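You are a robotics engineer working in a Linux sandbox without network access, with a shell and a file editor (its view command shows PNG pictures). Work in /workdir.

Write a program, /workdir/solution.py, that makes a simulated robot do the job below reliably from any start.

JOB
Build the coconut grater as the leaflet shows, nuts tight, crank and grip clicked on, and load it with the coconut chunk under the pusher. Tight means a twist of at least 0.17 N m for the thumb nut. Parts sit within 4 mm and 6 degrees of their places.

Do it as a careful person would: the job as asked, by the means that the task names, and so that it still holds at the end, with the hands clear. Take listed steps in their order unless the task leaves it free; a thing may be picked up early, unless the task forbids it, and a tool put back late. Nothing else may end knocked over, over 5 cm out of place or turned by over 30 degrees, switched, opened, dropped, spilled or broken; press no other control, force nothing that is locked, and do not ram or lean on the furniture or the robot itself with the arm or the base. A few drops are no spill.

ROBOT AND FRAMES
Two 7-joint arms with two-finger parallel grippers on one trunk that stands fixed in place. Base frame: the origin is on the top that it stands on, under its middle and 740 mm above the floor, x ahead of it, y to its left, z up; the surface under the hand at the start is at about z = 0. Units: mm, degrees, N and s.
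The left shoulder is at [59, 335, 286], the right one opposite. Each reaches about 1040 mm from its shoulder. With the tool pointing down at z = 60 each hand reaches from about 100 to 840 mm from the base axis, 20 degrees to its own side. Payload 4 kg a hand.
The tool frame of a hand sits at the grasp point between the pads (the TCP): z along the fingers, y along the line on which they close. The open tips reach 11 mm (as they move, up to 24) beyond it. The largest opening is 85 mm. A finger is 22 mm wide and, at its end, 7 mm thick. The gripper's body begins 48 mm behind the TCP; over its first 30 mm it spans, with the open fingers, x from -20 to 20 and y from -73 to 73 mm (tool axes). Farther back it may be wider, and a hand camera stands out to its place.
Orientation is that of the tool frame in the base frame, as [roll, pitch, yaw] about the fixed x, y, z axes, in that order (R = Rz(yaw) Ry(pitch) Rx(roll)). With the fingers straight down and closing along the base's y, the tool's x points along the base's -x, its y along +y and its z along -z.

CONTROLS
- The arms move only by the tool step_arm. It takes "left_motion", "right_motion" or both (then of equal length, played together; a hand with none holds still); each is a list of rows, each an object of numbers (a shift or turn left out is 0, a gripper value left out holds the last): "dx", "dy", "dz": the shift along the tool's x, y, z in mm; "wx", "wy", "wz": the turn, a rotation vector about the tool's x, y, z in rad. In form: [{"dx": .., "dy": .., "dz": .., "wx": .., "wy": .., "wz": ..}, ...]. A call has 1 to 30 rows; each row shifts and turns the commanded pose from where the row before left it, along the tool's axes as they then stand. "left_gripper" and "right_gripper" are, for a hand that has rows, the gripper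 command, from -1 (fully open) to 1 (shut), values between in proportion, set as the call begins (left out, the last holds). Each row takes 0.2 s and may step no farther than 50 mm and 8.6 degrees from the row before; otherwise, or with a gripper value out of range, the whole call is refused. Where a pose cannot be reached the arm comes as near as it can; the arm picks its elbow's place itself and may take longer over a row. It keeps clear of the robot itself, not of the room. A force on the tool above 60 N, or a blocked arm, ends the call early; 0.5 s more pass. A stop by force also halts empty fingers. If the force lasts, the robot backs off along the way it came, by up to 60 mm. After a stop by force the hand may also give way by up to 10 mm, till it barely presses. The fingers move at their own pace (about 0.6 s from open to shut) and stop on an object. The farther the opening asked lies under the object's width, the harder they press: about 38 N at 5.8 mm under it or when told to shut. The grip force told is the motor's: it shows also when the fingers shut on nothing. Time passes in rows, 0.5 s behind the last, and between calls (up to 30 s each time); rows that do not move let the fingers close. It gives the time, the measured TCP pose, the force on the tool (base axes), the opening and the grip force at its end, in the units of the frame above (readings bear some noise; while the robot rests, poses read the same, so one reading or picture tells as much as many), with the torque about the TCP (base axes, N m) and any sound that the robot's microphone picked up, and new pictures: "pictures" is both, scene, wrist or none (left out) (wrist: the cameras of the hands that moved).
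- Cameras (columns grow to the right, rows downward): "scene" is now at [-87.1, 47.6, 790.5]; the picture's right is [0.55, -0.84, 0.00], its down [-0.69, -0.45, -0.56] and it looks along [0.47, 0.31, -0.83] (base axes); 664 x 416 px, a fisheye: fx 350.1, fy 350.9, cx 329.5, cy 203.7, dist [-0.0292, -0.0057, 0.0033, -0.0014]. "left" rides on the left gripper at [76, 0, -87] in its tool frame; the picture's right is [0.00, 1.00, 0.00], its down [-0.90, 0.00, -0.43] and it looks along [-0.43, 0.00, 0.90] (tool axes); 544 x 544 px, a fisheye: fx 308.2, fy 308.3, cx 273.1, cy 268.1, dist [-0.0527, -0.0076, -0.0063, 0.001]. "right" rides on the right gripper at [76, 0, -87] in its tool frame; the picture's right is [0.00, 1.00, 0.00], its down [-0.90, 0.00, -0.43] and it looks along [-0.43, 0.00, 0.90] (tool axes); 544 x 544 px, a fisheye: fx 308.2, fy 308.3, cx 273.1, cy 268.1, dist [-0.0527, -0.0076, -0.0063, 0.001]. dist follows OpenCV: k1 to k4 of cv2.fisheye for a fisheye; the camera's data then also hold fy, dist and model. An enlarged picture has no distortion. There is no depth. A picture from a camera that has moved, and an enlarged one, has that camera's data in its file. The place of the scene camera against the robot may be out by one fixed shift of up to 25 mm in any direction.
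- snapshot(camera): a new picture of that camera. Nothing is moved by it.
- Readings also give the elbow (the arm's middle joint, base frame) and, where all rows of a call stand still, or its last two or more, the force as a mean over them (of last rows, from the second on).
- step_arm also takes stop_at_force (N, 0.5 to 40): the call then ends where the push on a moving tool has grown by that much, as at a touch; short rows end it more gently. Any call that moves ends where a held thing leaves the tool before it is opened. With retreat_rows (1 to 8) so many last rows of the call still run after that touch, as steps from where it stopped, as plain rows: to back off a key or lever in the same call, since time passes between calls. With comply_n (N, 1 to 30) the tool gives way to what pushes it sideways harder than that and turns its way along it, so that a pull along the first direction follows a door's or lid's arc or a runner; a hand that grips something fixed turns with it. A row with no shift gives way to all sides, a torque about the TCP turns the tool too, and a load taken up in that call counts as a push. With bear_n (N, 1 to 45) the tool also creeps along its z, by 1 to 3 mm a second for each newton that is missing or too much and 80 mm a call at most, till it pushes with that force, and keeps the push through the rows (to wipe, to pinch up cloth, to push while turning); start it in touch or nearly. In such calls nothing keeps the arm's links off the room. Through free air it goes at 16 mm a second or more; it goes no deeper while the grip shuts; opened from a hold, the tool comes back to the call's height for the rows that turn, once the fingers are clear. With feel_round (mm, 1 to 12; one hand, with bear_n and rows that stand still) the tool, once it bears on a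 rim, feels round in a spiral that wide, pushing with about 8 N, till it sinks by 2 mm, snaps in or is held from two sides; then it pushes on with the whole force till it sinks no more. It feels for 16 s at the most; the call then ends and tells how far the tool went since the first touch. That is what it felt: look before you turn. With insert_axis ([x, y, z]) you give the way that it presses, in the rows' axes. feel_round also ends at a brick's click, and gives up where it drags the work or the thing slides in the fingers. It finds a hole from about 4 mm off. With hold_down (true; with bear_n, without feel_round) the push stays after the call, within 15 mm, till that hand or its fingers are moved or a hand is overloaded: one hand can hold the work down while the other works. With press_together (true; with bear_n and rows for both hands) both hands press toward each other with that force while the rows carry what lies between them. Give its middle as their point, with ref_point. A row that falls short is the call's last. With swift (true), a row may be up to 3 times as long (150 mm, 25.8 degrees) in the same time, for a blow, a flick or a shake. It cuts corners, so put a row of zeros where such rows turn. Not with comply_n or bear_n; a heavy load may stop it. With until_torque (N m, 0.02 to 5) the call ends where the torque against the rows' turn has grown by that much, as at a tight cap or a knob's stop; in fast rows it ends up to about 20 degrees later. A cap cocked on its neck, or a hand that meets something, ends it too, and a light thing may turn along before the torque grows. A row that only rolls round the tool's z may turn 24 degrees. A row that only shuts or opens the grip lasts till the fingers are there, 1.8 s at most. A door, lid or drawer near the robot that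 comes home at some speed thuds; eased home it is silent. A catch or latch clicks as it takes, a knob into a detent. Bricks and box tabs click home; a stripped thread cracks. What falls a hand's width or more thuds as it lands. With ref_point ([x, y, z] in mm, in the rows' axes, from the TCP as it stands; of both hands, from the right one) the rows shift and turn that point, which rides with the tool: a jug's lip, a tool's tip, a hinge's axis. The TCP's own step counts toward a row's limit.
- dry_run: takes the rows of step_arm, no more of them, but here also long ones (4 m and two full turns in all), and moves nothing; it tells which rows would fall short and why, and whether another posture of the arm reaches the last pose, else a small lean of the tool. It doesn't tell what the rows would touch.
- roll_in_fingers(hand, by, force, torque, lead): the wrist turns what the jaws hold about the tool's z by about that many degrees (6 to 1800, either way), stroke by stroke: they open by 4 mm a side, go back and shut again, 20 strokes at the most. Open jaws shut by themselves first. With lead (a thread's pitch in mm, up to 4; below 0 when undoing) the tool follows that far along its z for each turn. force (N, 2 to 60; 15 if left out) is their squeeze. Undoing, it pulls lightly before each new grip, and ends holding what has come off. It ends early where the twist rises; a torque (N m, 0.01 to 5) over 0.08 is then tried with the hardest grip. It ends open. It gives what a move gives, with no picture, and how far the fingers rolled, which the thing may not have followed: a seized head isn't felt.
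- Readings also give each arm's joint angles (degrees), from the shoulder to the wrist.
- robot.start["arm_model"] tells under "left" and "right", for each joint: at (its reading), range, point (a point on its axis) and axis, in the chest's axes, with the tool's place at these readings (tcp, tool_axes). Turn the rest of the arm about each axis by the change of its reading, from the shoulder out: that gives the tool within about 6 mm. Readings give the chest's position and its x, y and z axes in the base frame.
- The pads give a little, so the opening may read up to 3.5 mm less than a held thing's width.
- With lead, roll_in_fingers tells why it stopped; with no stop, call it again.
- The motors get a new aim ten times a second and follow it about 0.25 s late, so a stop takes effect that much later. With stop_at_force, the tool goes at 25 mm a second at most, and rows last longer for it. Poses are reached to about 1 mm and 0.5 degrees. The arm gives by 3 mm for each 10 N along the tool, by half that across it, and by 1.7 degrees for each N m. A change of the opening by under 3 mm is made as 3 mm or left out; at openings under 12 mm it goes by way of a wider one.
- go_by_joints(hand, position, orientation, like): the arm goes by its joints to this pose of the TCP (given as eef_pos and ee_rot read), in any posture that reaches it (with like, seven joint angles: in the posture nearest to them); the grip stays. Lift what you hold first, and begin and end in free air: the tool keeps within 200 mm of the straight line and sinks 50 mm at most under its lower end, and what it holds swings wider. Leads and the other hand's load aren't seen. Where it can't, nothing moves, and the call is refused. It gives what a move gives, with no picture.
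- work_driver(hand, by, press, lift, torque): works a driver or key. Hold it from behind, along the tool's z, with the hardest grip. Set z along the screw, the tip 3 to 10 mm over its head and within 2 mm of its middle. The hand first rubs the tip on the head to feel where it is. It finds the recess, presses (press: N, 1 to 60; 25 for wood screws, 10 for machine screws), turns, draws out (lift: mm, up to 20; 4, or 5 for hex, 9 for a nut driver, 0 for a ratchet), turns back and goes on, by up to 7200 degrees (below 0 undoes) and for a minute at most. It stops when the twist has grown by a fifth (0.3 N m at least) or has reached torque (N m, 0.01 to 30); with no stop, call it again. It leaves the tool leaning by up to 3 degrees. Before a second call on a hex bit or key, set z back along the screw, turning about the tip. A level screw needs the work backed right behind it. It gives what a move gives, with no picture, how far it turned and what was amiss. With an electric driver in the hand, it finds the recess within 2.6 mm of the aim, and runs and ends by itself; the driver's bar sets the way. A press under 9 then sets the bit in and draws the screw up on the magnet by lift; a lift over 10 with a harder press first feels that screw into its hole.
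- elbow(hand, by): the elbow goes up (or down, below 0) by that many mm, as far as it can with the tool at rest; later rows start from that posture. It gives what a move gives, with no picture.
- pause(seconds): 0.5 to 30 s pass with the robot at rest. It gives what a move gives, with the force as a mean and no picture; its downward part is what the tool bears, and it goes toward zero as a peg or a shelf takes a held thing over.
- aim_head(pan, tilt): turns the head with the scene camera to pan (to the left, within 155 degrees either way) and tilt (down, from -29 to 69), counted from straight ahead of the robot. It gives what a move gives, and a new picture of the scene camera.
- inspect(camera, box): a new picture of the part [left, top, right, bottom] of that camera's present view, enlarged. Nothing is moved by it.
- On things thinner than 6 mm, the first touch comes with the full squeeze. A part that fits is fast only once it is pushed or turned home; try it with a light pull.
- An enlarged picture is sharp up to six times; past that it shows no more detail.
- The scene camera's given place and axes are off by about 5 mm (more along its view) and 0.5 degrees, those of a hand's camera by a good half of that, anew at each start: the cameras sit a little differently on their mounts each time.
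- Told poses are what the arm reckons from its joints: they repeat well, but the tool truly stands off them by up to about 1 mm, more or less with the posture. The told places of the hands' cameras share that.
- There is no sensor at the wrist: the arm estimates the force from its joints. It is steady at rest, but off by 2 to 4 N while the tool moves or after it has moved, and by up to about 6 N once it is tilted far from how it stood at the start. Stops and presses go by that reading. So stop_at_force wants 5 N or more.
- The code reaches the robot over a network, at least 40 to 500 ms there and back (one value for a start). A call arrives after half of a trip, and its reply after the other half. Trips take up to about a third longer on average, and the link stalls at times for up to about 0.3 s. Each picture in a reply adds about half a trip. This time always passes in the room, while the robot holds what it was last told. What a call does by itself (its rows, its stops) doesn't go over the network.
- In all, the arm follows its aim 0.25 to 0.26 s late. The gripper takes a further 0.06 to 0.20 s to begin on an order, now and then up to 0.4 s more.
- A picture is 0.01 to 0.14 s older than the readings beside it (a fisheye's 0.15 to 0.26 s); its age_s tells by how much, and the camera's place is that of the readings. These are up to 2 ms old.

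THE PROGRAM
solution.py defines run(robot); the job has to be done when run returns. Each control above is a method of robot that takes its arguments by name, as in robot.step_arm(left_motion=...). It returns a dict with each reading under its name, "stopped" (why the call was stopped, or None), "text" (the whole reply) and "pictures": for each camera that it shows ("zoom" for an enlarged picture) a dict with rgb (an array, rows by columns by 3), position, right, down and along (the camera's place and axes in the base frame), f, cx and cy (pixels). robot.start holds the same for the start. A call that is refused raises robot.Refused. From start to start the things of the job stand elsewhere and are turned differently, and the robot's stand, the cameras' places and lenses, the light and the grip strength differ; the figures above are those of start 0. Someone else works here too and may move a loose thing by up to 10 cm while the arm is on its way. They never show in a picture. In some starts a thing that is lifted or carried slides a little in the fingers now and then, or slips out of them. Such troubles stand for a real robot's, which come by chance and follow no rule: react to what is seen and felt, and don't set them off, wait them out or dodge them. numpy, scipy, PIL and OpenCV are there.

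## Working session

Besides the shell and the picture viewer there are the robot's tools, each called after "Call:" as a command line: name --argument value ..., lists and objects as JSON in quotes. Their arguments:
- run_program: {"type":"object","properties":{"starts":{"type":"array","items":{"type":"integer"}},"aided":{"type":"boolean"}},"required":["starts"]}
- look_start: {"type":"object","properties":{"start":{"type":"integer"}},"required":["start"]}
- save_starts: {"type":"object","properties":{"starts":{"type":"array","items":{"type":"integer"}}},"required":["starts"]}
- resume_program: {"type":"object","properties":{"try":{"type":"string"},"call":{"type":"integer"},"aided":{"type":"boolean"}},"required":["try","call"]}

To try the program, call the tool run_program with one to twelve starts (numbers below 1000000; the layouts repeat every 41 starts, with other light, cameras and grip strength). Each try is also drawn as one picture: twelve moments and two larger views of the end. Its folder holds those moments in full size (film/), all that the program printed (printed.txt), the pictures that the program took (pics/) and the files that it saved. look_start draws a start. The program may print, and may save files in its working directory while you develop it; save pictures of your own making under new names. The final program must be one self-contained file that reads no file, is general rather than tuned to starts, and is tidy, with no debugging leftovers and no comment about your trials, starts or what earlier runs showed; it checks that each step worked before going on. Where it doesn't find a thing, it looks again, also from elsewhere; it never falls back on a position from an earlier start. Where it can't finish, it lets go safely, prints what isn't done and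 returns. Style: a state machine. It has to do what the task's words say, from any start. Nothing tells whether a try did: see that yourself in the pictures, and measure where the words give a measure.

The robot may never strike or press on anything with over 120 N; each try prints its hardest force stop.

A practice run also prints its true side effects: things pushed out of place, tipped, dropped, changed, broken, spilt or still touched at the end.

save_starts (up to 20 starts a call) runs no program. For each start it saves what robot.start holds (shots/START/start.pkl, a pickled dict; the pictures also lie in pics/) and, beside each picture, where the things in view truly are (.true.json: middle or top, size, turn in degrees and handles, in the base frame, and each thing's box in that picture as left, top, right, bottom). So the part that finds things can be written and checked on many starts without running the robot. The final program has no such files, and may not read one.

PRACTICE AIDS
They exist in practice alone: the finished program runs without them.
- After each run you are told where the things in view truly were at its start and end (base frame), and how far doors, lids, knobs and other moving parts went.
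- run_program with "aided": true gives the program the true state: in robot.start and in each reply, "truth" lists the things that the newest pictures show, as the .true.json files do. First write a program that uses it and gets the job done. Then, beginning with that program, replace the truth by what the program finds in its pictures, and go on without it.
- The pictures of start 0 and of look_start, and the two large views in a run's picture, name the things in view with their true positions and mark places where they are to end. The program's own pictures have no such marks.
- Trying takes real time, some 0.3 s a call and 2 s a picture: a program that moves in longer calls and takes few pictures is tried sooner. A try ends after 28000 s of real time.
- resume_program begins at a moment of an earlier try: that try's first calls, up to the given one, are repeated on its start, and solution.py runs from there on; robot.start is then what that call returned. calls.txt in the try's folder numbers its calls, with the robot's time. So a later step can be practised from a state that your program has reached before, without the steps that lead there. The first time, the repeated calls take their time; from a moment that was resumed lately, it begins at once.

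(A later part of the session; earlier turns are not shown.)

```bash
cd /workdir && cat src/a_geom.py src/b_shapes.py src/c_parts.py
```

```text
import copy
import math
from dataclasses import dataclass, field
from enum import Enum, auto

import cv2
import numpy as np
from scipy.sparse.csgraph import dijkstra
from scipy.spatial import ConvexHull
from scipy.spatial.transform import Rotation

# ----------------------------------------------------------------------------
# Poses are 4 x 4 matrices; lengths are in mm, angles in degrees.
# ----------------------------------------------------------------------------

X, Y, Z = np.eye(3)


def unit(v):
    v = np.asarray(v, float)
    return v / np.maximum(np.linalg.norm(v, axis=-1, keepdims=True), 1e-12)


def pose(position=(0, 0, 0), rotation=None):
    T = np.eye(4)
    T[:3, 3] = position
    if rotation is not None:
        T[:3, :3] = rotation
    return T


def shift(x=0.0, y=0.0, z=0.0):
    return pose((x, y, z))


def turn(axis, degrees):
    return pose(rotation=Rotation.from_rotvec(unit(axis) * math.radians(degrees)).as_matrix())


def inverse(T):
    return pose(-T[:3, :3].T @ T[:3, 3], T[:3, :3].T)


def apply(T, points):
    return np.asarray(points, float) @ T[:3, :3].T + T[:3, 3]


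def moved(T, offset):
    return pose(T[:3, 3] + offset, T[:3, :3])


def from_twist(twist):
    return pose(twist[:3], Rotation.from_rotvec(twist[3:]).as_matrix())


def to_twist(T):
    return np.concatenate([T[:3, 3], Rotation.from_matrix(T[:3, :3]).as_rotvec()])


def gap(A, B):
    """Distance and angle between two poses."""
    twist = to_twist(inverse(A) @ B)
    return np.linalg.norm(twist[:3]), math.degrees(np.linalg.norm(twist[3:]))


def angle_between(a, b):
    return math.degrees(math.acos(np.clip(unit(a) @ unit(b), -1, 1)))


def heading(v):
    return math.degrees(math.atan2(v[1], v[0]))


def wrap(degrees):
    return (degrees + 180) % 360 - 180


def swing(a, b):
    """The least turn that takes direction a to direction b."""
    return turn(np.cross(a, b) + 1e-9 * X, angle_between(a, b))


def tool_pose(position, fingers, camera_side):
    """A tool pose from the way its fingers point and the side that its camera is on."""
    z = unit(fingers)
    x = unit(np.asarray(camera_side, float) - z * (z @ camera_side))
    return pose(position, np.column_stack([x, np.cross(z, x), z]))


def level(degrees):
    return np.array([math.cos(math.radians(degrees)), math.sin(math.radians(degrees)), 0.0])


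# ----------------------------------------------------------------------------
# Shapes: triangle meshes with the edges that a camera can see.
# ----------------------------------------------------------------------------

@dataclass
class Piece:
    vertices: np.ndarray
    faces: np.ndarray
    lines: list = field(default_factory=list)

    def placed(self, T):
        lines = [(apply(T, a), apply(T, b), T[:3, :3] @ n) for a, b, n in self.lines]
        return Piece(apply(T, self.vertices), self.faces, lines)


def loft(rings):
    """A closed skin over rings of equally many points."""
    rings = np.array(rings, float)
    count, size = rings.shape[:2]
    i, j = np.mgrid[:count - 1, :size].reshape(2, -1)
    a, b = i * size + j, i * size + (j + 1) % size
    faces = np.concatenate([np.stack([a, b, b + size], 1), np.stack([a, b + size, a + size], 1)])
    vertices = rings.reshape(-1, 3)
    same = np.linalg.norm(vertices[:, None] - vertices, axis=2).__lt__(1e-6).argmax(1)
    faces = same[faces]
    faces = faces[(faces != np.roll(faces, 1, 1)).all(1)]
    return Piece(vertices, faces if np.linalg.det(vertices[faces]).sum() > 0 else faces[:, ::-1])


def lathe(profile, sides=32):
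    """Turns (radius, z) points about z; with four sides the radius is half the square's width."""
    t = (np.arange(sides) + 0.5) * 2 * np.pi / sides
    scale = math.sqrt(2) if sides == 4 else 1.0
    return loft([np.stack([r * scale * np.cos(t), r * scale * np.sin(t), np.full(sides, z)], 1)
                 for r, z in profile])


def block(low, high, rounding=0.0):
    middle, half = np.add(high, low) / 2, np.subtract(high, low) / 2
    if not rounding:
        cube = lathe([(0, -1), (1, -1), (1, 1), (0, 1)], 4)
        return Piece(middle + cube.vertices * half, cube.faces)
    ball = unit([(i, j, k) for i in range(5) for j in range(5) for k in range(5) if i + j + k == 4])
    signs = np.array([(i, j, k) for i in (-1, 1) for j in (-1, 1) for k in (-1, 1)])
    pattern = (signs[:, None] * (3 + ball)).reshape(-1, 3)
    hull = ConvexHull(pattern)
    faces = hull.simplices.copy()
    inward = np.linalg.det(pattern[faces]) < 0
    faces[inward] = faces[inward, ::-1]
    core = half - rounding
    lines = []
    for corner in signs:
        for axis in np.eye(3)[corner > 0]:
            normal = unit(corner * (1 - axis))
            lines.append((middle + corner * core + rounding * normal,
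                          middle + (corner - 2 * axis) * core + rounding * normal, normal))
    return Piece(middle + (signs[:, None] * (core + rounding * ball)).reshape(-1, 3), faces, lines)


def arch(inner, outer, x0, x1):
    """A wall between two (y, z) outlines, from x0 to x1."""
    rings = [np.array([(x0, *a), (x1, *a), (x1, *b), (x0, *b)]) for a, b in zip(inner, outer)]
    return loft([np.tile(rings[0].mean(0), (4, 1)), *rings, np.tile(rings[-1].mean(0), (4, 1))])


def mark(centre, normal, radius):
    """A circle drawn on a surface: the rim of a hole."""
    T = pose(centre) @ swing(Z, normal)
    points = apply(T, [radius * level(a) for a in range(0, 361, 20)])
    lines = [(a, b, unit(normal)) for a, b in zip(points, points[1:])]
    return Piece(np.zeros((0, 3)), np.zeros((0, 3), int), lines)


def unhidden(points, eye, triangles):
    """Tells which points no triangle hides from the eye."""
    seen = np.ones(len(points), bool)
    if not len(points) or not len(triangles):
        return seen
    a, b, c = (triangles - eye).transpose(1, 0, 2)
    volume = np.einsum('ij,ij->i', a, np.cross(b, c))
    a, b, c, volume = (v[volume < 0] for v in (a, b, c, volume))
    rays = points - eye
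    rays = (rays * (1 - 0.6 / np.linalg.norm(rays, axis=1, keepdims=True))).astype(np.float32)
    sides = [rays @ (np.cross(p, q) / volume[:, None]).T.astype(np.float32) for p, q in ((a, b), (b, c), (c, a))]
    inside = (sides[0] >= 0) & (sides[1] >= 0) & (sides[2] >= 0) & (sides[0] + sides[1] + sides[2] > 1)
    return ~inside.any(1)


class Shape:
    CREASE = math.cos(math.radians(32))

    def __init__(self, pieces):
        ends, normals, marked = [], [], []
        for piece in pieces:
            v, f = piece.vertices, piece.faces
            face_normals = unit(np.cross(v[f[:, 1]] - v[f[:, 0]], v[f[:, 2]] - v[f[:, 0]]))
            sides = {}
            for face, n in zip(f.tolist(), face_normals):
                for k in range(3):
                    sides.setdefault(tuple(sorted((face[k], face[k - 1]))), []).append(n)
            for (i, j), n in sides.items():
                ends.append((v[i], v[j]))
                normals.append((n[0], n[-1]))
                marked.append(False)
            for a, b, n in piece.lines:
                ends.append((a, b))
                normals.append((n, n))
                marked.append(True)
        self.ends, self.normals, self.marked = np.array(ends), np.array(normals), np.array(marked)
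        self.bend = np.einsum('ij,ij->i', self.normals[:, 0], self.normals[:, 1])
        self.lengths = np.linalg.norm(self.ends[:, 1] - self.ends[:, 0], axis=1)
        self.triangles = np.concatenate([p.vertices[p.faces] for p in pieces])
        self.corners = np.unique(self.triangles.reshape(-1, 3).round(2), axis=0)
        self.low, self.high = self.corners.min(0), self.corners.max(0)
        self.middle = (self.low + self.high) / 2
        self.radius = np.linalg.norm(self.corners - self.middle, axis=1).max()

    def outline(self, eye, count):
        """About count points on the edges seen from the eye: points, directions, on the silhouette."""
        facing = np.einsum('ikj,ij->ik', self.normals, unit(eye - self.ends.mean(1)))
        front = facing > 0
        silhouette = (front[:, 0] != front[:, 1]) & (self.bend < 0.9999)
        inner = front.all(1) & ((self.bend < self.CREASE) | (self.marked & (facing[:, 0] > 0.3)))
        edges = np.flatnonzero(silhouette | inner)
        run = np.cumsum(self.lengths[edges])
        along = (np.arange(count) + 0.5) * run[-1] / count
        k = np.searchsorted(run, along)
        edges = edges[k]
        t = (run[k] - along) / self.lengths[edges]
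        a, b = self.ends[edges, 0], self.ends[edges, 1]
        points = a + t[:, None] * (b - a)
        seen = unhidden(points, eye, self.triangles)
        self.last_samples = edges[seen], t[seen]
        return points[seen], unit(b - a)[seen], silhouette[edges][seen]


# ----------------------------------------------------------------------------
# The gripper and the parts of the kit, each in a frame of its own.
# ----------------------------------------------------------------------------

OPEN = 85.0


def tip_reach(width):
    """How far beyond the TCP the finger tips are at this opening."""
    return 24.2 - 57.15 * (1 - math.sqrt(1 - ((width / 2 - 5.6) / 57.15) ** 2))


def pads(width):
    tip = tip_reach(width)
    side = [(11, tip - 37.5)] + [(6 + 5 * math.cos(a), tip - 5 + 5 * math.sin(a)) for a in np.linspace(0, np.pi / 2, 5)]
    side += [(-x, z) for x, z in side[::-1]]
    pieces = []
    for sign in (1, -1):
        inner, outer = sign * (width / 2 + 0.2), sign * (width / 2 + 6.85)
        pieces.append(loft([[(0, inner, tip - 15)] * len(side), [(x, inner, z) for x, z in side],
                            [(x, outer, z) for x, z in side], [(0, outer, tip - 15)] * len(side)]))
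    return pieces


def linkage(width):
    """Triangles round all of the gripper but its pads: what it hides from its own camera."""
    tip, face = tip_reach(width), width / 2
    pieces = [block((-20, -42, -100), (20, 42, -48))]
    for sign in (1, -1):
        sections = [(8, face + 7, face + 14, tip - 6), (9, face + 7, face + 14, tip - 37),
                    (15, face - 1, face + 31, tip - 39), (20, 5, 72, -78)]
        rings = [[(x, sign * a, z), (-x, sign * a, z), (-x, sign * b, z), (x, sign * b, z)] for x, a, b, z in sections]
        pieces.append(loft([[np.mean(rings[0], 0)] * 4, *rings, [np.mean(rings[-1], 0)] * 4]))
    return np.concatenate([p.vertices[p.faces] for p in pieces])


def hand_spheres(width):
    """Spheres (x, y, z, radius) in the tool frame that cover the hand, with a little room to spare."""
    tip, face = tip_reach(width), width / 2
    balls = []
    for s in (1, -1):
        balls += [(x, s * (face + 3.5), tip - back, 3.6) for x in (-7.2, 0, 7.2) for back in (3.8, 12, 22, 33)]
        balls += [(0, s * (face + 7), tip - back, 7.5) for back in (13, 22, 32)]
        knuckle, elbow = np.array([face + 21, tip - 46]), np.array([58 + face * 0.1, -72 - face * 0.35])
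        for x in (-6, 6):
            balls.append((x, s * (face + 7), tip - 44, 9))
            balls += [(x, s * y, z, 10.5) for y, z in np.linspace(knuckle, elbow, 4)]
        balls += [(0, s * 22, -68, 22), (0, s * 24, -90, 25), (64, s * 24, -158, 28)]
    balls += [(0, 0, -68, 22), (0, 0, -120, 42), (0, 0, -155, 46), (-38, 0, -105, 26),
              (88, 0, -104, 25), (55, 0, -116, 16), (64, 0, -158, 28)]
    return np.array(balls)


@dataclass
class Grasp:
    tool: np.ndarray
    width: float
    opening: float
    cost: float


def grasps(point, fingers, closing, width, depth, tilts=(0,), spare=14.0, cost=0.0, best_tilt=0.0, best_side=0):
    """Grasps that put a point of the part between the pads, depth mm from their tips.

    The tool is tilted about the closing line, and its camera is on either side.
    """
    found = []
    for tilt in tilts:
        z = turn(closing, tilt)[:3, :3] @ fingers
        tip = np.add(point, z * (depth - 6 * abs(math.sin(math.radians(tilt)))))
        for side in (1, -1):
            tool = tool_pose(tip - z * tip_reach(width), z, side * np.cross(closing, z))
            price = cost + (abs(tilt - best_tilt) / 20) ** 1.5 + (1.5 if side == -best_side else 0)
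            found.append(Grasp(tool, width, min(width + spare, OPEN), price))
    return found


def shaft_grasps():
    """The drum's shaft, held aslant with a corner of the pads next to the collar."""
    found = []
    for tilt, cost in ((45, 0), (35, 0.6), (55, 0.3), (65, 1.0), (25, 2.0), (75, 2.5)):
        z = turn(Y, tilt)[:3, :3] @ -Z
        x = np.cross(Y, z)
        corner = np.array([0, 0, 75.3]) - 6 * x * np.sign(-x[2])
        for side in (1, -1):
            found.append(Grasp(tool_pose(corner + z * (5 - tip_reach(12)), z, side * x), 12, 32, cost))
    return found


def about_z(count):
    return [turn(Z, 360 * k / count) for k in range(count)]


def half_circle(radius, z, side):
    t = np.linspace(0, np.pi, 17)
    return np.stack([radius * np.cos(t), z + side * radius * np.sin(t)], 1)


def housing(z, side):
    """The half pipe of the cradle or the hood, with its notched end wall."""
    notch = ([(7, z + side * 6.5 * k / 4) for k in range(4)] + [(7 - 14 * k / 8, z + side * 6.5) for k in range(9)]
             + [(-7, z + side * 6.5 * k / 4) for k in (3, 2, 1, 0)])
    outer = half_circle(32, z, side)
    return [arch(half_circle(25.7, z, side), outer, -28, 22), arch(notch, outer, 22, 28)]


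def tube(inner, outer, bottom, top, sides):
    return lathe([(inner, bottom), (outer, bottom), (outer, top), (inner, top), (inner, bottom)], sides)


def box(low, high):
    return np.add(high, low) / 2, np.subtract(high, low) / 2, 0.0


def rod(radius, bottom, top, x=0.0, y=0.0):
    return np.array([x, y, (bottom + top) / 2]), np.array([radius, radius, (top - bottom) / 2]), radius


@dataclass
class Kind:
    """A kind of part: its looks, its solids, how it rests on the table and how it may be held."""
    label: str
    colour: str
    shape: Shape
    solids: list
    symmetries: list
    grasps: list = field(default_factory=list)
    rests: list = field(default_factory=lambda: [np.eye(4)])
    turned: bool = False


def make_kinds():
    both = (1, -1)
    leans = (0, 15, -15, 30, -30)
    kinds = {
        'base': Kind(
            'base', 'green',
            Shape([block((-95, -60, 0), (95, 60, 14), 3), tube(14.5, 21.5, 14, 44.2, 4).placed(shift(40)),
                   tube(29, 31.8, 14, 18.3, 32).placed(shift(-33)), *(mark((40, s * 21.5, 30), s * Y, 3.5) for s in both)]),
            [box((-95, -60, 0), (95, 60, 14)), box((18.5, -21.5, 14), (61.5, 21.5, 44)), rod(32, 14, 18.5, -33)],
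            about_z(1)),
        'bowl': Kind(
            'catch bowl', 'white',
            Shape([lathe([(0, 0), (26.4, 0), (26.4, 5), (37.3, 15), (40.8, 27), (43.2, 41.3), (40.1, 41.3),
                          (37.8, 27), (34.3, 16), (22.6, 3.1), (0, 3.1)], 40)]),
            [rod(27, 0, 8), rod(39, 8, 22), rod(43.3, 22, 41.5)], about_z(12),
            grasps((39.6, 0, 34), turn(Y, 10)[:3, :3] @ -Z, turn(Y, 10)[:3, :3] @ X, 4, 8, (0, 15, -15), spare=18),
            turned=True),
        'post': Kind(
            'post', 'steel',
            Shape([lathe([(0, 0), (12.5, 0), (13.95, 2), (13.95, 85), (9, 85), (9, 99), (7, 101), (0, 101)], 4),
                   *(mark((0, s * 13.95, 16), s * Y, 4) for s in both)]),
            [box((-14, -14, 0), (14, 14, 85)), box((-9, -9, 85), (9, 9, 101))], about_z(2),
            [g for closing in (X, Y) for g in grasps((0, 0, 74), -Z, closing, 28, 10, leans + (45, -45))]),
        'pin': Kind(
            'lock pin', 'brass',
            Shape([block((-9, -9, 0), (9, 9, 20), 1.5), lathe([(0, 0), (3, 0), (3, -46), (1.2, -51), (0, -51)], 20)]),
            [box((-9, -9, 0), (9, 9, 20)), rod(3, -51, 0)], about_z(4),
            grasps((0, 0, 13.5), -Y, X, 18, 7, (0, 15, 30, 45), best_tilt=20, best_side=-1),
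            [shift(0, 0, 9) @ turn(X, 90)]),
        'cradle': Kind(
            'drum cradle', 'green',
            Shape([*housing(49.5, -1), block((-16.6, -16.6, 0), (16.6, 16.6, 21)),
                   block((-12.1, 29, 42.3), (12.1, 66.1, 49.3), 0.8), block((-12.1, -66.1, 42.3), (12.1, -29, 49.3), 0.8),
                   *(lathe([(0, 49.3), (3, 49.3), (3, 68.8), (2, 69.8), (0, 69.8)], 16).placed(shift(0, s * 56)) for s in both)]),
            [box((-28, -32, 18), (28, 32, 49.5)), box((-17, -17, 0), (17, 17, 18)), box((-12, -66, 42), (12, 66, 49.5)),
             *(rod(3, 49, 70, 0, s * 56) for s in both)], about_z(1),
            grasps((0, 0, 49.5), -Z, X, 56, 34.5, (0,), spare=16)
            + grasps((0, 0, 49.5), -Z, X, 56, 36, (15, -15, 28, -28), spare=16)),
        'drum': Kind(
            'grater drum', 'steel',
            Shape([lathe([(0, 0), (25.1, 0), (25.1, 53.1), (6, 53.1), (6, 65.3), (10.6, 65.3), (10.6, 68.8), (6, 68.8),
                          (6, 90.2), (4.3, 92.5), (0, 92.5)])]),
            [rod(25, 0, 53), rod(10.6, 65, 69), rod(6, 53, 92.5)], about_z(24), shaft_grasps(), turned=True),
        'hood': Kind(
            'feed hood', 'green',
            Shape([*housing(0, 1), tube(17.2, 20.7, 24, 77.8, 4),
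                   block((-12.1, 29, 0.2), (12.1, 66.1, 7.8), 0.8), block((-12.1, -66.1, 0.2), (12.1, -29, 7.8), 0.8),
                   *(mark((0, s * 56, 7.8), Z, 3.7) for s in both)]),
            [box((-28, -32, 0), (28, 32, 18)), box((-28, -26, 18), (28, 26, 32)), box((-21, -21, 32), (21, 21, 78)),
             box((-12, -66, 0), (12, 66, 8))], about_z(1),
            [g for closing in (X, Y) for g in grasps((0, 0, 62), -Z, closing, 41.5, 12, leans)]),
        'nut': Kind(
            'thumb nut', 'brass',
            Shape([lathe([(3.3, 0), (8, 0), (8, 12.6), (12.2, 12.6), (12.2, 23.8), (4.3, 23.8), (3.3, 22.7), (3.3, 0)])]),
            [rod(8, 0, 12.6), rod(12.4, 12.6, 24)], about_z(12), grasps((0, 0, 18), -Z, X, 24, 8)[:1], turned=True),
        'crank': Kind(
            'crank', 'steel',
            Shape([lathe([(0, 12), (6.2, 12), (6.2, 1.3), (7.8, 0), (12.1, 0), (12.1, 16.2), (10.9, 17.4), (0, 17.4)]),
                   block((9, -8, 0.2), (78, 8, 8.2), 1.2),
                   lathe([(0, 8.2), (4, 8.2), (4, 29.8), (2.6, 31.4), (0, 31.4)], 20).placed(shift(70))]),
            [rod(12, 0, 17.5), box((9, -8, 0), (78, 8, 8.3)), rod(4, 8, 31.5, 70)], about_z(1),
            [g for up in both for g in grasps((0, 0, 21), -up * Y, up * X, 24, 10, (0, 15, 30), best_tilt=15, best_side=-1)],
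            [shift(0, 0, 12) @ turn(Y, 2.9) @ turn(X, s * 90) for s in both]),
        'grip': Kind(
            'crank grip', 'wood',
            Shape([lathe([(0, 20), (4.3, 20), (4.3, 1.5), (5.9, 0), (10.1, 0), (10.6, 0.5), (10.6, 26), (12.1, 36.4),
                          (9.2, 44.4), (8, 45.2), (0, 45.2)]),
                   *(Piece(np.zeros((0, 3)), np.zeros((0, 3), int), [(10.65 * level(a) + 26 * Z, 10.65 * level(a + 15) + 26 * Z, level(a + 7.5))])
                     for a in range(0, 360, 15))]),
            [rod(11, 0, 28), rod(12, 28, 45)], about_z(24),
            grasps((0, 0, 14.5), -Y, X, 21, 8.5, (15, 30, 45), best_tilt=30, best_side=-1),
            [shift(0, 0, 10.5) @ turn(X, 87.7)], turned=True),
        'chunk': Kind(
            'coconut chunk', 'nut meat',
            Shape([block((-11.9, -11.9, 0), (11.9, 11.9, 20.8), 2), block((-11.9, -11.9, 20.8), (11.9, 11.9, 23.6), 1.2)]),
            [box((-12, -12, 0), (12, 12, 24))], about_z(4), grasps((0, 0, 23.6), -Z, X, 24, 6.5)[:1]),
        'pusher': Kind(
            'pusher', 'wood',
            Shape([block((-16, -16, 0), (16, 16, 39.8)),
                   lathe([(0, 39.8), (8, 39.8), (8, 51), (14, 54), (14, 64), (8, 69), (0, 69)])]),
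            [box((-16, -16, 0), (16, 16, 40)), rod(14, 40, 69)], about_z(4),
            grasps((0, 0, 40), -Z, X, 32, 7.5, (0, 15, -15, 30, -30))[::2]),
    }
    return kinds
```

```bash
cd /workdir && cat src/d_view.py src/e_room.py
```

```text
# ----------------------------------------------------------------------------
# Pictures, and the fitting of shapes to the edges in them.
# ----------------------------------------------------------------------------

class View:
    """A picture with its camera; mount is the correction of the camera's told pose."""

    def __init__(self, picture, mount=None):
        axes = np.column_stack([picture['right'], picture['down'], picture['along']])
        self.told = pose(picture['position'], Rotation.from_matrix(axes).as_matrix())
        self.pose = self.told if mount is None else self.told @ mount
        self.focal = np.array([picture['f'], picture.get('fy', picture['f'])], float)
        self.centre = np.array([picture['cx'], picture['cy']], float)
        self.dist = picture.get('dist') if picture.get('model') == 'fisheye' else None
        self.rgb = np.ascontiguousarray(picture['rgb'][..., :3])
        self.size = np.array(self.rgb.shape[1::-1])
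        self.screens = np.zeros((0, 3, 3))
        self.cache = {}

    @property
    def eye(self):
        return self.pose[:3, 3]

    def project(self, points):
        p = (np.asarray(points, float) - self.eye) @ self.pose[:3, :3]
        if self.dist is None:
            return p[..., :2] / np.maximum(p[..., 2:], 1e-3) * self.focal + self.centre
        r = np.maximum(np.linalg.norm(p[..., :2], axis=-1, keepdims=True), 1e-9)
        t = np.arctan2(r, p[..., 2:])
        bent = t * (1 + sum(k * t ** (2 * i + 2) for i, k in enumerate(self.dist)))
        return p[..., :2] / r * bent * self.focal + self.centre

    def on_plane(self, pixels, height):
        """Where pixels of an enlarged picture meet a level plane."""
        flat = (np.asarray(pixels, float) - self.centre) / self.focal
        rays = np.concatenate([flat, np.ones_like(flat[..., :1])], -1) @ self.pose[:3, :3].T
        return self.eye + rays * (height - self.eye[2]) / np.minimum(rays[..., 2:], -1e-3)

    def shows(self, pixels, margin=2):
        return ((pixels >= margin) & (pixels <= self.size - 1 - margin)).all(-1)

    def scale(self, point):
        """Pixels to the mm at that point."""
        return self.focal[0] / max((point - self.eye) @ self.pose[:3, 2], 20.0)

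    def smooth(self, sigma):
        """The blurred picture, as brightness and two colour differences."""
        if sigma not in self.cache:
            tone = np.log(cv2.GaussianBlur(self.rgb.astype(np.float32), (0, 0), sigma) + 25)
            mix = np.array([[0.3, 0.45, 0.25], [1.2, -1.2, 0], [0.4, 0.4, -0.8]], np.float32)
            self.cache[sigma] = tone @ (100 * mix.T)
        return self.cache[sigma]

    def sample(self, pixels, sigma):
        grid = pixels.reshape(len(pixels), -1, 2).astype(np.float32)
        values = cv2.remap(self.smooth(sigma), grid, None, cv2.INTER_LINEAR, borderMode=cv2.BORDER_REPLICATE)
        return values.reshape(*pixels.shape[:-1], 3)


@dataclass
class Match:
    """Edge points of a shape and the picture edges found beside them."""
    points: np.ndarray
    normals: np.ndarray
    targets: np.ndarray
    weights: np.ndarray
    silhouette: np.ndarray
    scale: float

    def errors(self, view, T):
        """Distances in mm from the projected points to their edges."""
        return ((view.project(apply(T, self.points)) - self.targets) * self.normals).sum(1) / self.scale


def match_edges(view, shape, T, reach, count=420):
    """Looks for picture edges within reach (mm) of the shape's edges at pose T."""
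    points, directions, silhouette = shape.outline(apply(inverse(T), view.eye), count)
    world = apply(T, points)
    pixels = view.project(world)
    tangents = view.project(apply(T, points + 0.5 * directions)) - pixels
    scale = view.scale(apply(T, shape.middle))
    keep = view.shows(pixels, 4) & (np.linalg.norm(tangents, axis=1) > 0.1 * scale)
    keep[keep] = unhidden(world[keep], view.eye, view.screens)
    shape.last_keep = keep
    points, pixels, tangents, silhouette = points[keep], pixels[keep], unit(tangents[keep]), silhouette[keep]
    normals = tangents[:, ::-1] * (1, -1)
    if not len(points):
        return Match(points, normals, pixels, np.zeros(0), silhouette, scale)
    span = max(reach * scale, 2.0)
    stride = 0.5 if span < 8 else 1.0
    sigma = 0.9 if span < 12 else 1.6
    offsets = np.arange(-math.ceil(span / stride) - 2, math.ceil(span / stride) + 3) * stride
    grid = (pixels[:, None, None] + offsets[:, None, None] * normals[:, None, None]
            + np.array([-2.0, 0.0, 2.0])[:, None] * sigma * tangents[:, None, None])
    profile = view.sample(grid, sigma).mean(2)
    slope = np.linalg.norm(profile[:, 2:] - profile[:, :-2], axis=2) * sigma / stride
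    before, here, after = slope[:, :-2], slope[:, 1:-1], slope[:, 2:]
    offsets = offsets[2:-2]
    contrast = np.clip((here - 1.5) / 4.0, 0, 1) * (here >= before) * (here > after)
    merit = contrast * here ** 0.3 * np.exp(-1.5 * (offsets / span) ** 2)
    rows, best = np.arange(len(points)), merit.argmax(1)
    a, b, c = before[rows, best], here[rows, best], after[rows, best]
    found = offsets[best] + stride * np.clip(0.5 * (a - c) / np.minimum(a - 2 * b + c, -1e-6), -0.5, 0.5)
    return Match(points, normals, pixels + found[:, None] * normals, contrast[rows, best], silhouette, scale)


def edge_maps(view, blur):
    """For each of eight directions, how near each pixel is to an edge that faces that way."""
    if ('maps', blur) not in view.cache:
        tone = view.smooth(0.9 if blur < 2.5 else 1.3)
        gx, gy = (cv2.Sobel(tone, cv2.CV_32F, *order, scale=0.25) for order in ((1, 0), (0, 1)))
        xx, yy, xy = (gx * gx).sum(2), (gy * gy).sum(2), (gx * gy).sum(2)
        facing = 0.5 * np.arctan2(2 * xy, xx - yy)
        slope = np.sqrt(xx + yy) * (0.9 if blur < 2.5 else 1.3)
        u, v = np.meshgrid(*(np.arange(n, dtype=np.float32) for n in view.size))
        ridge = np.ones(slope.shape, bool)
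        for s in (1, -1):
            ridge &= slope >= cv2.remap(slope, u + s * np.cos(facing), v + s * np.sin(facing), cv2.INTER_LINEAR)
        strength = np.clip((slope - 2.0) / 5.0, 0, 1) * ridge
        maps = []
        for k in range(8):
            wide = cv2.dilate(strength * np.clip((np.cos(2 * (facing - k * np.pi / 8)) - 0.5) / 0.35, 0, 1).astype(np.float32),
                              cv2.getStructuringElement(cv2.MORPH_ELLIPSE, (2 * round(blur) + 1,) * 2))
            maps.append(cv2.GaussianBlur(wide, (0, 0), 0.6 * blur))
        view.cache['maps', blur] = np.array(maps)
    return view.cache['maps', blur]


def scan(view, shape, poses, tolerance, count=160):
    """Scores poses of a shape that lie close together by the picture edges under its edges."""
    middle = poses[len(poses) // 2]
    points, directions, _ = shape.outline(apply(inverse(middle), view.eye), count)
    world = apply(middle, points)
    keep = view.shows(view.project(world)) & unhidden(world, view.eye, view.screens)
    if keep.sum() < 12:
        return np.zeros(len(poses))
    maps = edge_maps(view, max(1, round(tolerance * view.scale(apply(middle, shape.middle)))))
    rotations, origins = poses[:, :3, :3].transpose(0, 2, 1), poses[:, None, :3, 3]
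    pixels = view.project(points[keep] @ rotations + origins)
    tangents = view.project((points + directions)[keep] @ rotations + origins) - pixels
    bins = np.round(np.arctan2(tangents[..., 0], -tangents[..., 1]) * 8 / np.pi).astype(int) % 8
    u, v = np.clip(np.round(pixels), 0, view.size - 1).astype(int).transpose(2, 0, 1)
    return maps[bins, v, u].mean(1)


def fit(sights, spread, reaches, start=None):
    """Finds the values that lay shapes on their edges, and the share of edge points that agree.

    A sight is (view, shape, place); place(values) gives the shape's pose. The values are
    expected within spread of zero.
    """
    spread = np.asarray(spread, float)
    values = np.zeros(len(spread)) if start is None else np.array(start, float)
    free = np.flatnonzero(spread)
    prior = 1 / spread[free] ** 2

    def errors(at):
        return np.concatenate([m.errors(view, place(at)) for m, (view, _, place) in zip(matches, sights)])

    for reach in reaches:
        matches = [match_edges(view, shape, place(values), reach) for view, shape, place in sights]
        trust = np.concatenate([m.weights * np.where(m.silhouette, 1.0, 0.6) for m in matches])
        if len(trust) < 12:
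            return values, 0.0
        blur = np.concatenate([np.full(len(m.weights), max(0.35 * reach, 0.6 / m.scale)) for m in matches])
        miss = errors(values)
        nudges = 0.01 * spread[free, None] * np.eye(len(spread))[free]
        slopes = np.stack([(errors(values + d) - miss) / d.sum() for d in nudges], 1)
        for _ in range(3):
            weights = 0.15 * trust / (blur * (1 + (miss / blur) ** 2)) ** 2
            change = -np.linalg.solve(slopes.T @ (slopes * weights[:, None]) + np.diag(prior),
                                      slopes.T @ (weights * miss) + prior * values[free])
            values[free] += change
            miss = miss + slopes @ change
    near = np.concatenate([np.full(len(m.weights), max(0.5, 1.0 / m.scale)) for m in matches])
    return values, float(np.mean(np.concatenate([m.weights for m in matches]) * (np.abs(miss) < near)))


def locate(views, shape, guess, spread, frame=None, seeds=3):
    """Refines a pose; spread is how far it may be off along and about the axes of frame (mm, degrees)."""
    frame = shift(*apply(guess, shape.middle)) if frame is None else frame
    spread = np.concatenate([spread[:3], np.radians(spread[3:])])
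    local = inverse(frame) @ guess

    def place(values):
        return frame @ from_twist(values) @ local

    lever = np.linalg.norm(apply(local, shape.corners), axis=1).max()
    extents = 2 * spread * (1, 1, 1, lever, lever, lever)
    pitch = 0.9
    while np.prod(2 * (extents // pitch) + 1) > 4000:
        pitch *= 1.15
    axes = [np.arange(-(e // pitch), e // pitch + 1) * pitch for e in extents]
    grid = np.stack(np.meshgrid(*axes, indexing='ij'), -1).reshape(-1, 6)
    twists = grid / (1, 1, 1, lever, lever, lever)
    moves = np.tile(np.eye(4), (len(grid), 1, 1))
    moves[:, :3, 3], moves[:, :3, :3] = twists[:, :3], Rotation.from_rotvec(twists[:, 3:]).as_matrix()
    merit = sum(scan(view, shape, frame @ moves @ local, 0.6 * pitch) for view in views) / len(views)
    merit -= 0.01 * ((twists / np.maximum(spread, 1e-9)) ** 2).sum(1)
    results = []
    for _ in range(seeds):
        k = merit.argmax()
        if results and merit[k] < 0.75 * top:
            break
        top = merit[k] if not results else top
        reaches = [r for r in (3.0, 2.0) if r < 1.5 * pitch] + [1.4, 1.0, 0.7]
        values, score = fit([(view, shape, place) for view in views], spread, reaches, twists[k])
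        results.append((score - 0.005 * ((values / np.maximum(spread, 1e-9)) ** 2).sum(), score, place(values)))
        merit[np.linalg.norm(grid - grid[k], axis=1) < 2.1 * pitch] = -1
    _, score, found = max(results, key=lambda r: r[0])
    return found, score


# ----------------------------------------------------------------------------
# The arms' kinematics, and the room that they must keep clear of.
# ----------------------------------------------------------------------------

class Chain:
    """One arm's joints. Angles are in radians here; everything works on whole batches."""

    SWIVELS = np.radians([0, 20, -20, 45, -45, 75, -75, 110, -110])
    LINKS = [(1, 3, t, 58) for t in (0.45, 0.7)] + [(1, 3, 1.0, 66)] + \
            [(3, 5, t, 57) for t in (0.25, 0.5, 0.75)] + [(3, 5, 1.0, 62)] + [(5, 6, t, 52) for t in (0.35, 0.7)]

    def __init__(self, start, side):
        model, chest = start['arm_model'][side], np.array(start['chest position'])
        self.limits = np.radians(model['range'])
        self.points, self.axes = np.array(model['point']) + chest, unit(model['axis'])
        self.tool = pose(np.array(model['tcp']) + chest, Rotation.from_matrix(np.array(model['tool_axes']).T).as_matrix())
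        tools, points, axes = self.forward(-np.radians([model['at']]))
        self.tool, self.points, self.axes = tools[0], points[0], axes[0]
        self.signs = np.sign(self.axes[np.arange(7), [2, 1, 2, 1, 2, 1, 2]])
        self.radii = np.array([link[3] for link in self.LINKS], float)

    def forward(self, joints):
        """Tool poses, and a point and the direction of each joint's axis."""
        count = len(joints)
        rotation, offset = np.tile(np.eye(3), (count, 1, 1)), np.zeros((count, 3))
        points, axes = np.zeros((count, 7, 3)), np.zeros((count, 7, 3))
        for k in range(7):
            points[:, k], axes[:, k] = rotation @ self.points[k] + offset, rotation @ self.axes[k]
            cross = np.cross(np.eye(3), self.axes[k])
            angle = joints[:, k, None, None]
            rotation = rotation @ (np.eye(3) + np.sin(angle) * cross + (1 - np.cos(angle)) * (cross @ cross))
            offset = points[:, k] - rotation @ self.points[k]
        tools = np.tile(np.eye(4), (count, 1, 1))
        tools[:, :3, :3], tools[:, :3, 3] = rotation @ self.tool[:3, :3], rotation @ self.tool[:3, 3] + offset
        return tools, points, axes

    def seeds(self, targets):
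        """Rough postures for each target: every swivel of the elbow, with the wrist bent either way."""
        heights = self.points[:, 2]
        upper, fore, hand = heights[3] - heights[1], heights[5] - heights[3], self.tool[2, 3] - heights[5]
        index, swivel = (a.ravel() for a in np.meshgrid(np.arange(len(targets)), self.SWIVELS))
        wrist = targets[index, :3, 3] - hand * targets[index, :3, 2] - self.points[1]
        bend = np.arccos(np.clip(((wrist ** 2).sum(1) - upper ** 2 - fore ** 2) / (2 * upper * fore), -1, 1))
        vx, vy, vz = fore * np.sin(bend) * np.cos(swivel), fore * np.sin(bend) * np.sin(swivel), upper + fore * np.cos(bend)
        lean = np.arccos(np.clip(wrist[:, 2] / np.hypot(vx, vz), -1, 1)) - np.arctan2(vx, vz)
        pan = np.arctan2(wrist[:, 1], wrist[:, 0]) - np.arctan2(vy, vx * np.cos(lean) + vz * np.sin(lean))
        forearm = (Rotation.from_euler('ZYZ', np.stack([pan, lean, swivel], 1))
                   * Rotation.from_rotvec(bend[:, None] * Y)).as_matrix()
        rest = forearm.transpose(0, 2, 1) @ targets[index, :3, :3] @ self.tool[:3, :3].T
        a, b, c = np.arctan2(rest[:, 1, 2], rest[:, 0, 2]), np.arccos(np.clip(rest[:, 2, 2], -1, 1)), np.arctan2(rest[:, 2, 1], -rest[:, 2, 0])
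        joints = np.concatenate([np.stack([pan, lean, swivel, bend, a, b, c], 1),
                                 np.stack([pan, lean, swivel, bend, a + np.pi, -b, c + np.pi], 1)])
        joints = (joints * self.signs + np.pi) % (2 * np.pi) - np.pi
        usable = self.margin(joints) > 0
        return np.tile(index, 2)[usable], joints[usable]

    def track(self, joints, targets, rounds=4):
        """Moves postures to their targets with the least joint motion; tells which arrive."""
        for _ in range(rounds + 1):
            tools, points, axes = self.forward(joints)
            twist = Rotation.from_matrix(targets[:, :3, :3] @ tools[:, :3, :3].transpose(0, 2, 1)).as_rotvec()
            miss = np.concatenate([(targets[:, :3, 3] - tools[:, :3, 3]) / 300, twist], 1)
            if np.abs(miss).max() < 0.002:
                break
            columns = np.concatenate([np.cross(axes, tools[:, None, :3, 3] - points) / 300, axes], 2)
            step = columns @ np.linalg.solve(columns.transpose(0, 2, 1) @ columns + 2e-3 * np.eye(6), miss[..., None])
            joints = joints + np.clip(step[..., 0], -0.4, 0.4)
        return joints, np.abs(miss).max(1) < 0.01, self.link_spheres(points)

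    def link_spheres(self, points):
        return np.stack([points[:, a] + t * (points[:, b] - points[:, a]) for a, b, t, _ in self.LINKS], 1)

    def margin(self, joints):
        """Degrees left before the nearest joint limit."""
        return np.degrees(np.minimum(joints - self.limits[:, 0], self.limits[:, 1] - joints).min(-1))

    def strain(self, joints):
        """A price for postures near limits or with the wrist straight, and for a swivelled arm."""
        room = np.degrees(np.minimum(joints - self.limits[:, 0], self.limits[:, 1] - joints))
        angles = np.degrees(np.abs(joints))
        return ((np.maximum((30, 20, 30, 15, 30, 18, 30) - room, 0) / 8) ** 2).sum(-1) \
            + (np.maximum(25 - angles[..., 5], 0) / 10) ** 2 \
            + (angles[..., 2] / 70) ** 2 + (angles[..., 4] / 100) ** 2 + (angles[..., 0] / 120) ** 2


class Solids:
    """Boxes and upright rods, for the distance of spheres from them."""

    def __init__(self, entries=()):
        self.entries = list(entries)

    def add(self, T, solids):
        self.entries += [(T @ shift(*middle), half, radius) for middle, half, radius in solids]
        return self

    def __add__(self, other):
        return Solids(self.entries + other.entries)

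    def clearance(self, centres, radii, far=60.0):
        """For each batch of spheres (batches, spheres, 3), the least distance to any solid."""
        least = np.full(len(centres), float(far))
        if not len(centres):
            return least
        centres = centres.astype(np.float32)
        low, high = centres.min(1) - radii.max() - far, centres.max(1) + radii.max() + far
        for T, half, radius in self.entries:
            extent = np.abs(T[:3, :3]) @ half
            near = np.flatnonzero(((high > T[:3, 3] - extent) & (low < T[:3, 3] + extent)).all(1))
            if not len(near):
                continue
            local = np.abs((centres[near] - T[:3, 3].astype(np.float32)) @ T[:3, :3].astype(np.float32))
            if radius:
                across = np.hypot(local[..., 0], local[..., 1]) - radius
            else:
                a, b = local[..., 0] - half[0], local[..., 1] - half[1]
                across = np.hypot(np.maximum(a, 0), np.maximum(b, 0)) + np.minimum(np.maximum(a, b), 0)
            along = local[..., 2] - half[2]
            distance = np.hypot(np.maximum(across, 0), np.maximum(along, 0)) + np.minimum(np.maximum(across, along), 0)
            least[near] = np.minimum(least[near], (distance - radii).min(1))
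        return least


def cover(solids, T):
    """Spheres that roughly cover a part's solids, in the frame in which the part has pose T."""
    balls = []
    for middle, half, _ in solids:
        radius = max(half.min(), 6.0)
        spans = [np.linspace(-r, r, math.ceil(r / radius) + 1) if r > 0.5 else [0] for r in half - radius]
        points = np.stack(np.meshgrid(*spans), -1).reshape(-1, 3) + middle
        balls += [(*p, 1.15 * radius) for p in apply(T, points)]
    return np.array(balls)


def crowding(clearance, wanted):
    """A price that rises as the clearance falls short of the one wanted, without bound at a touch."""
    return np.where(clearance > 0, 3 * np.maximum(1 - clearance / wanted, 0) ** 2, np.inf)
```

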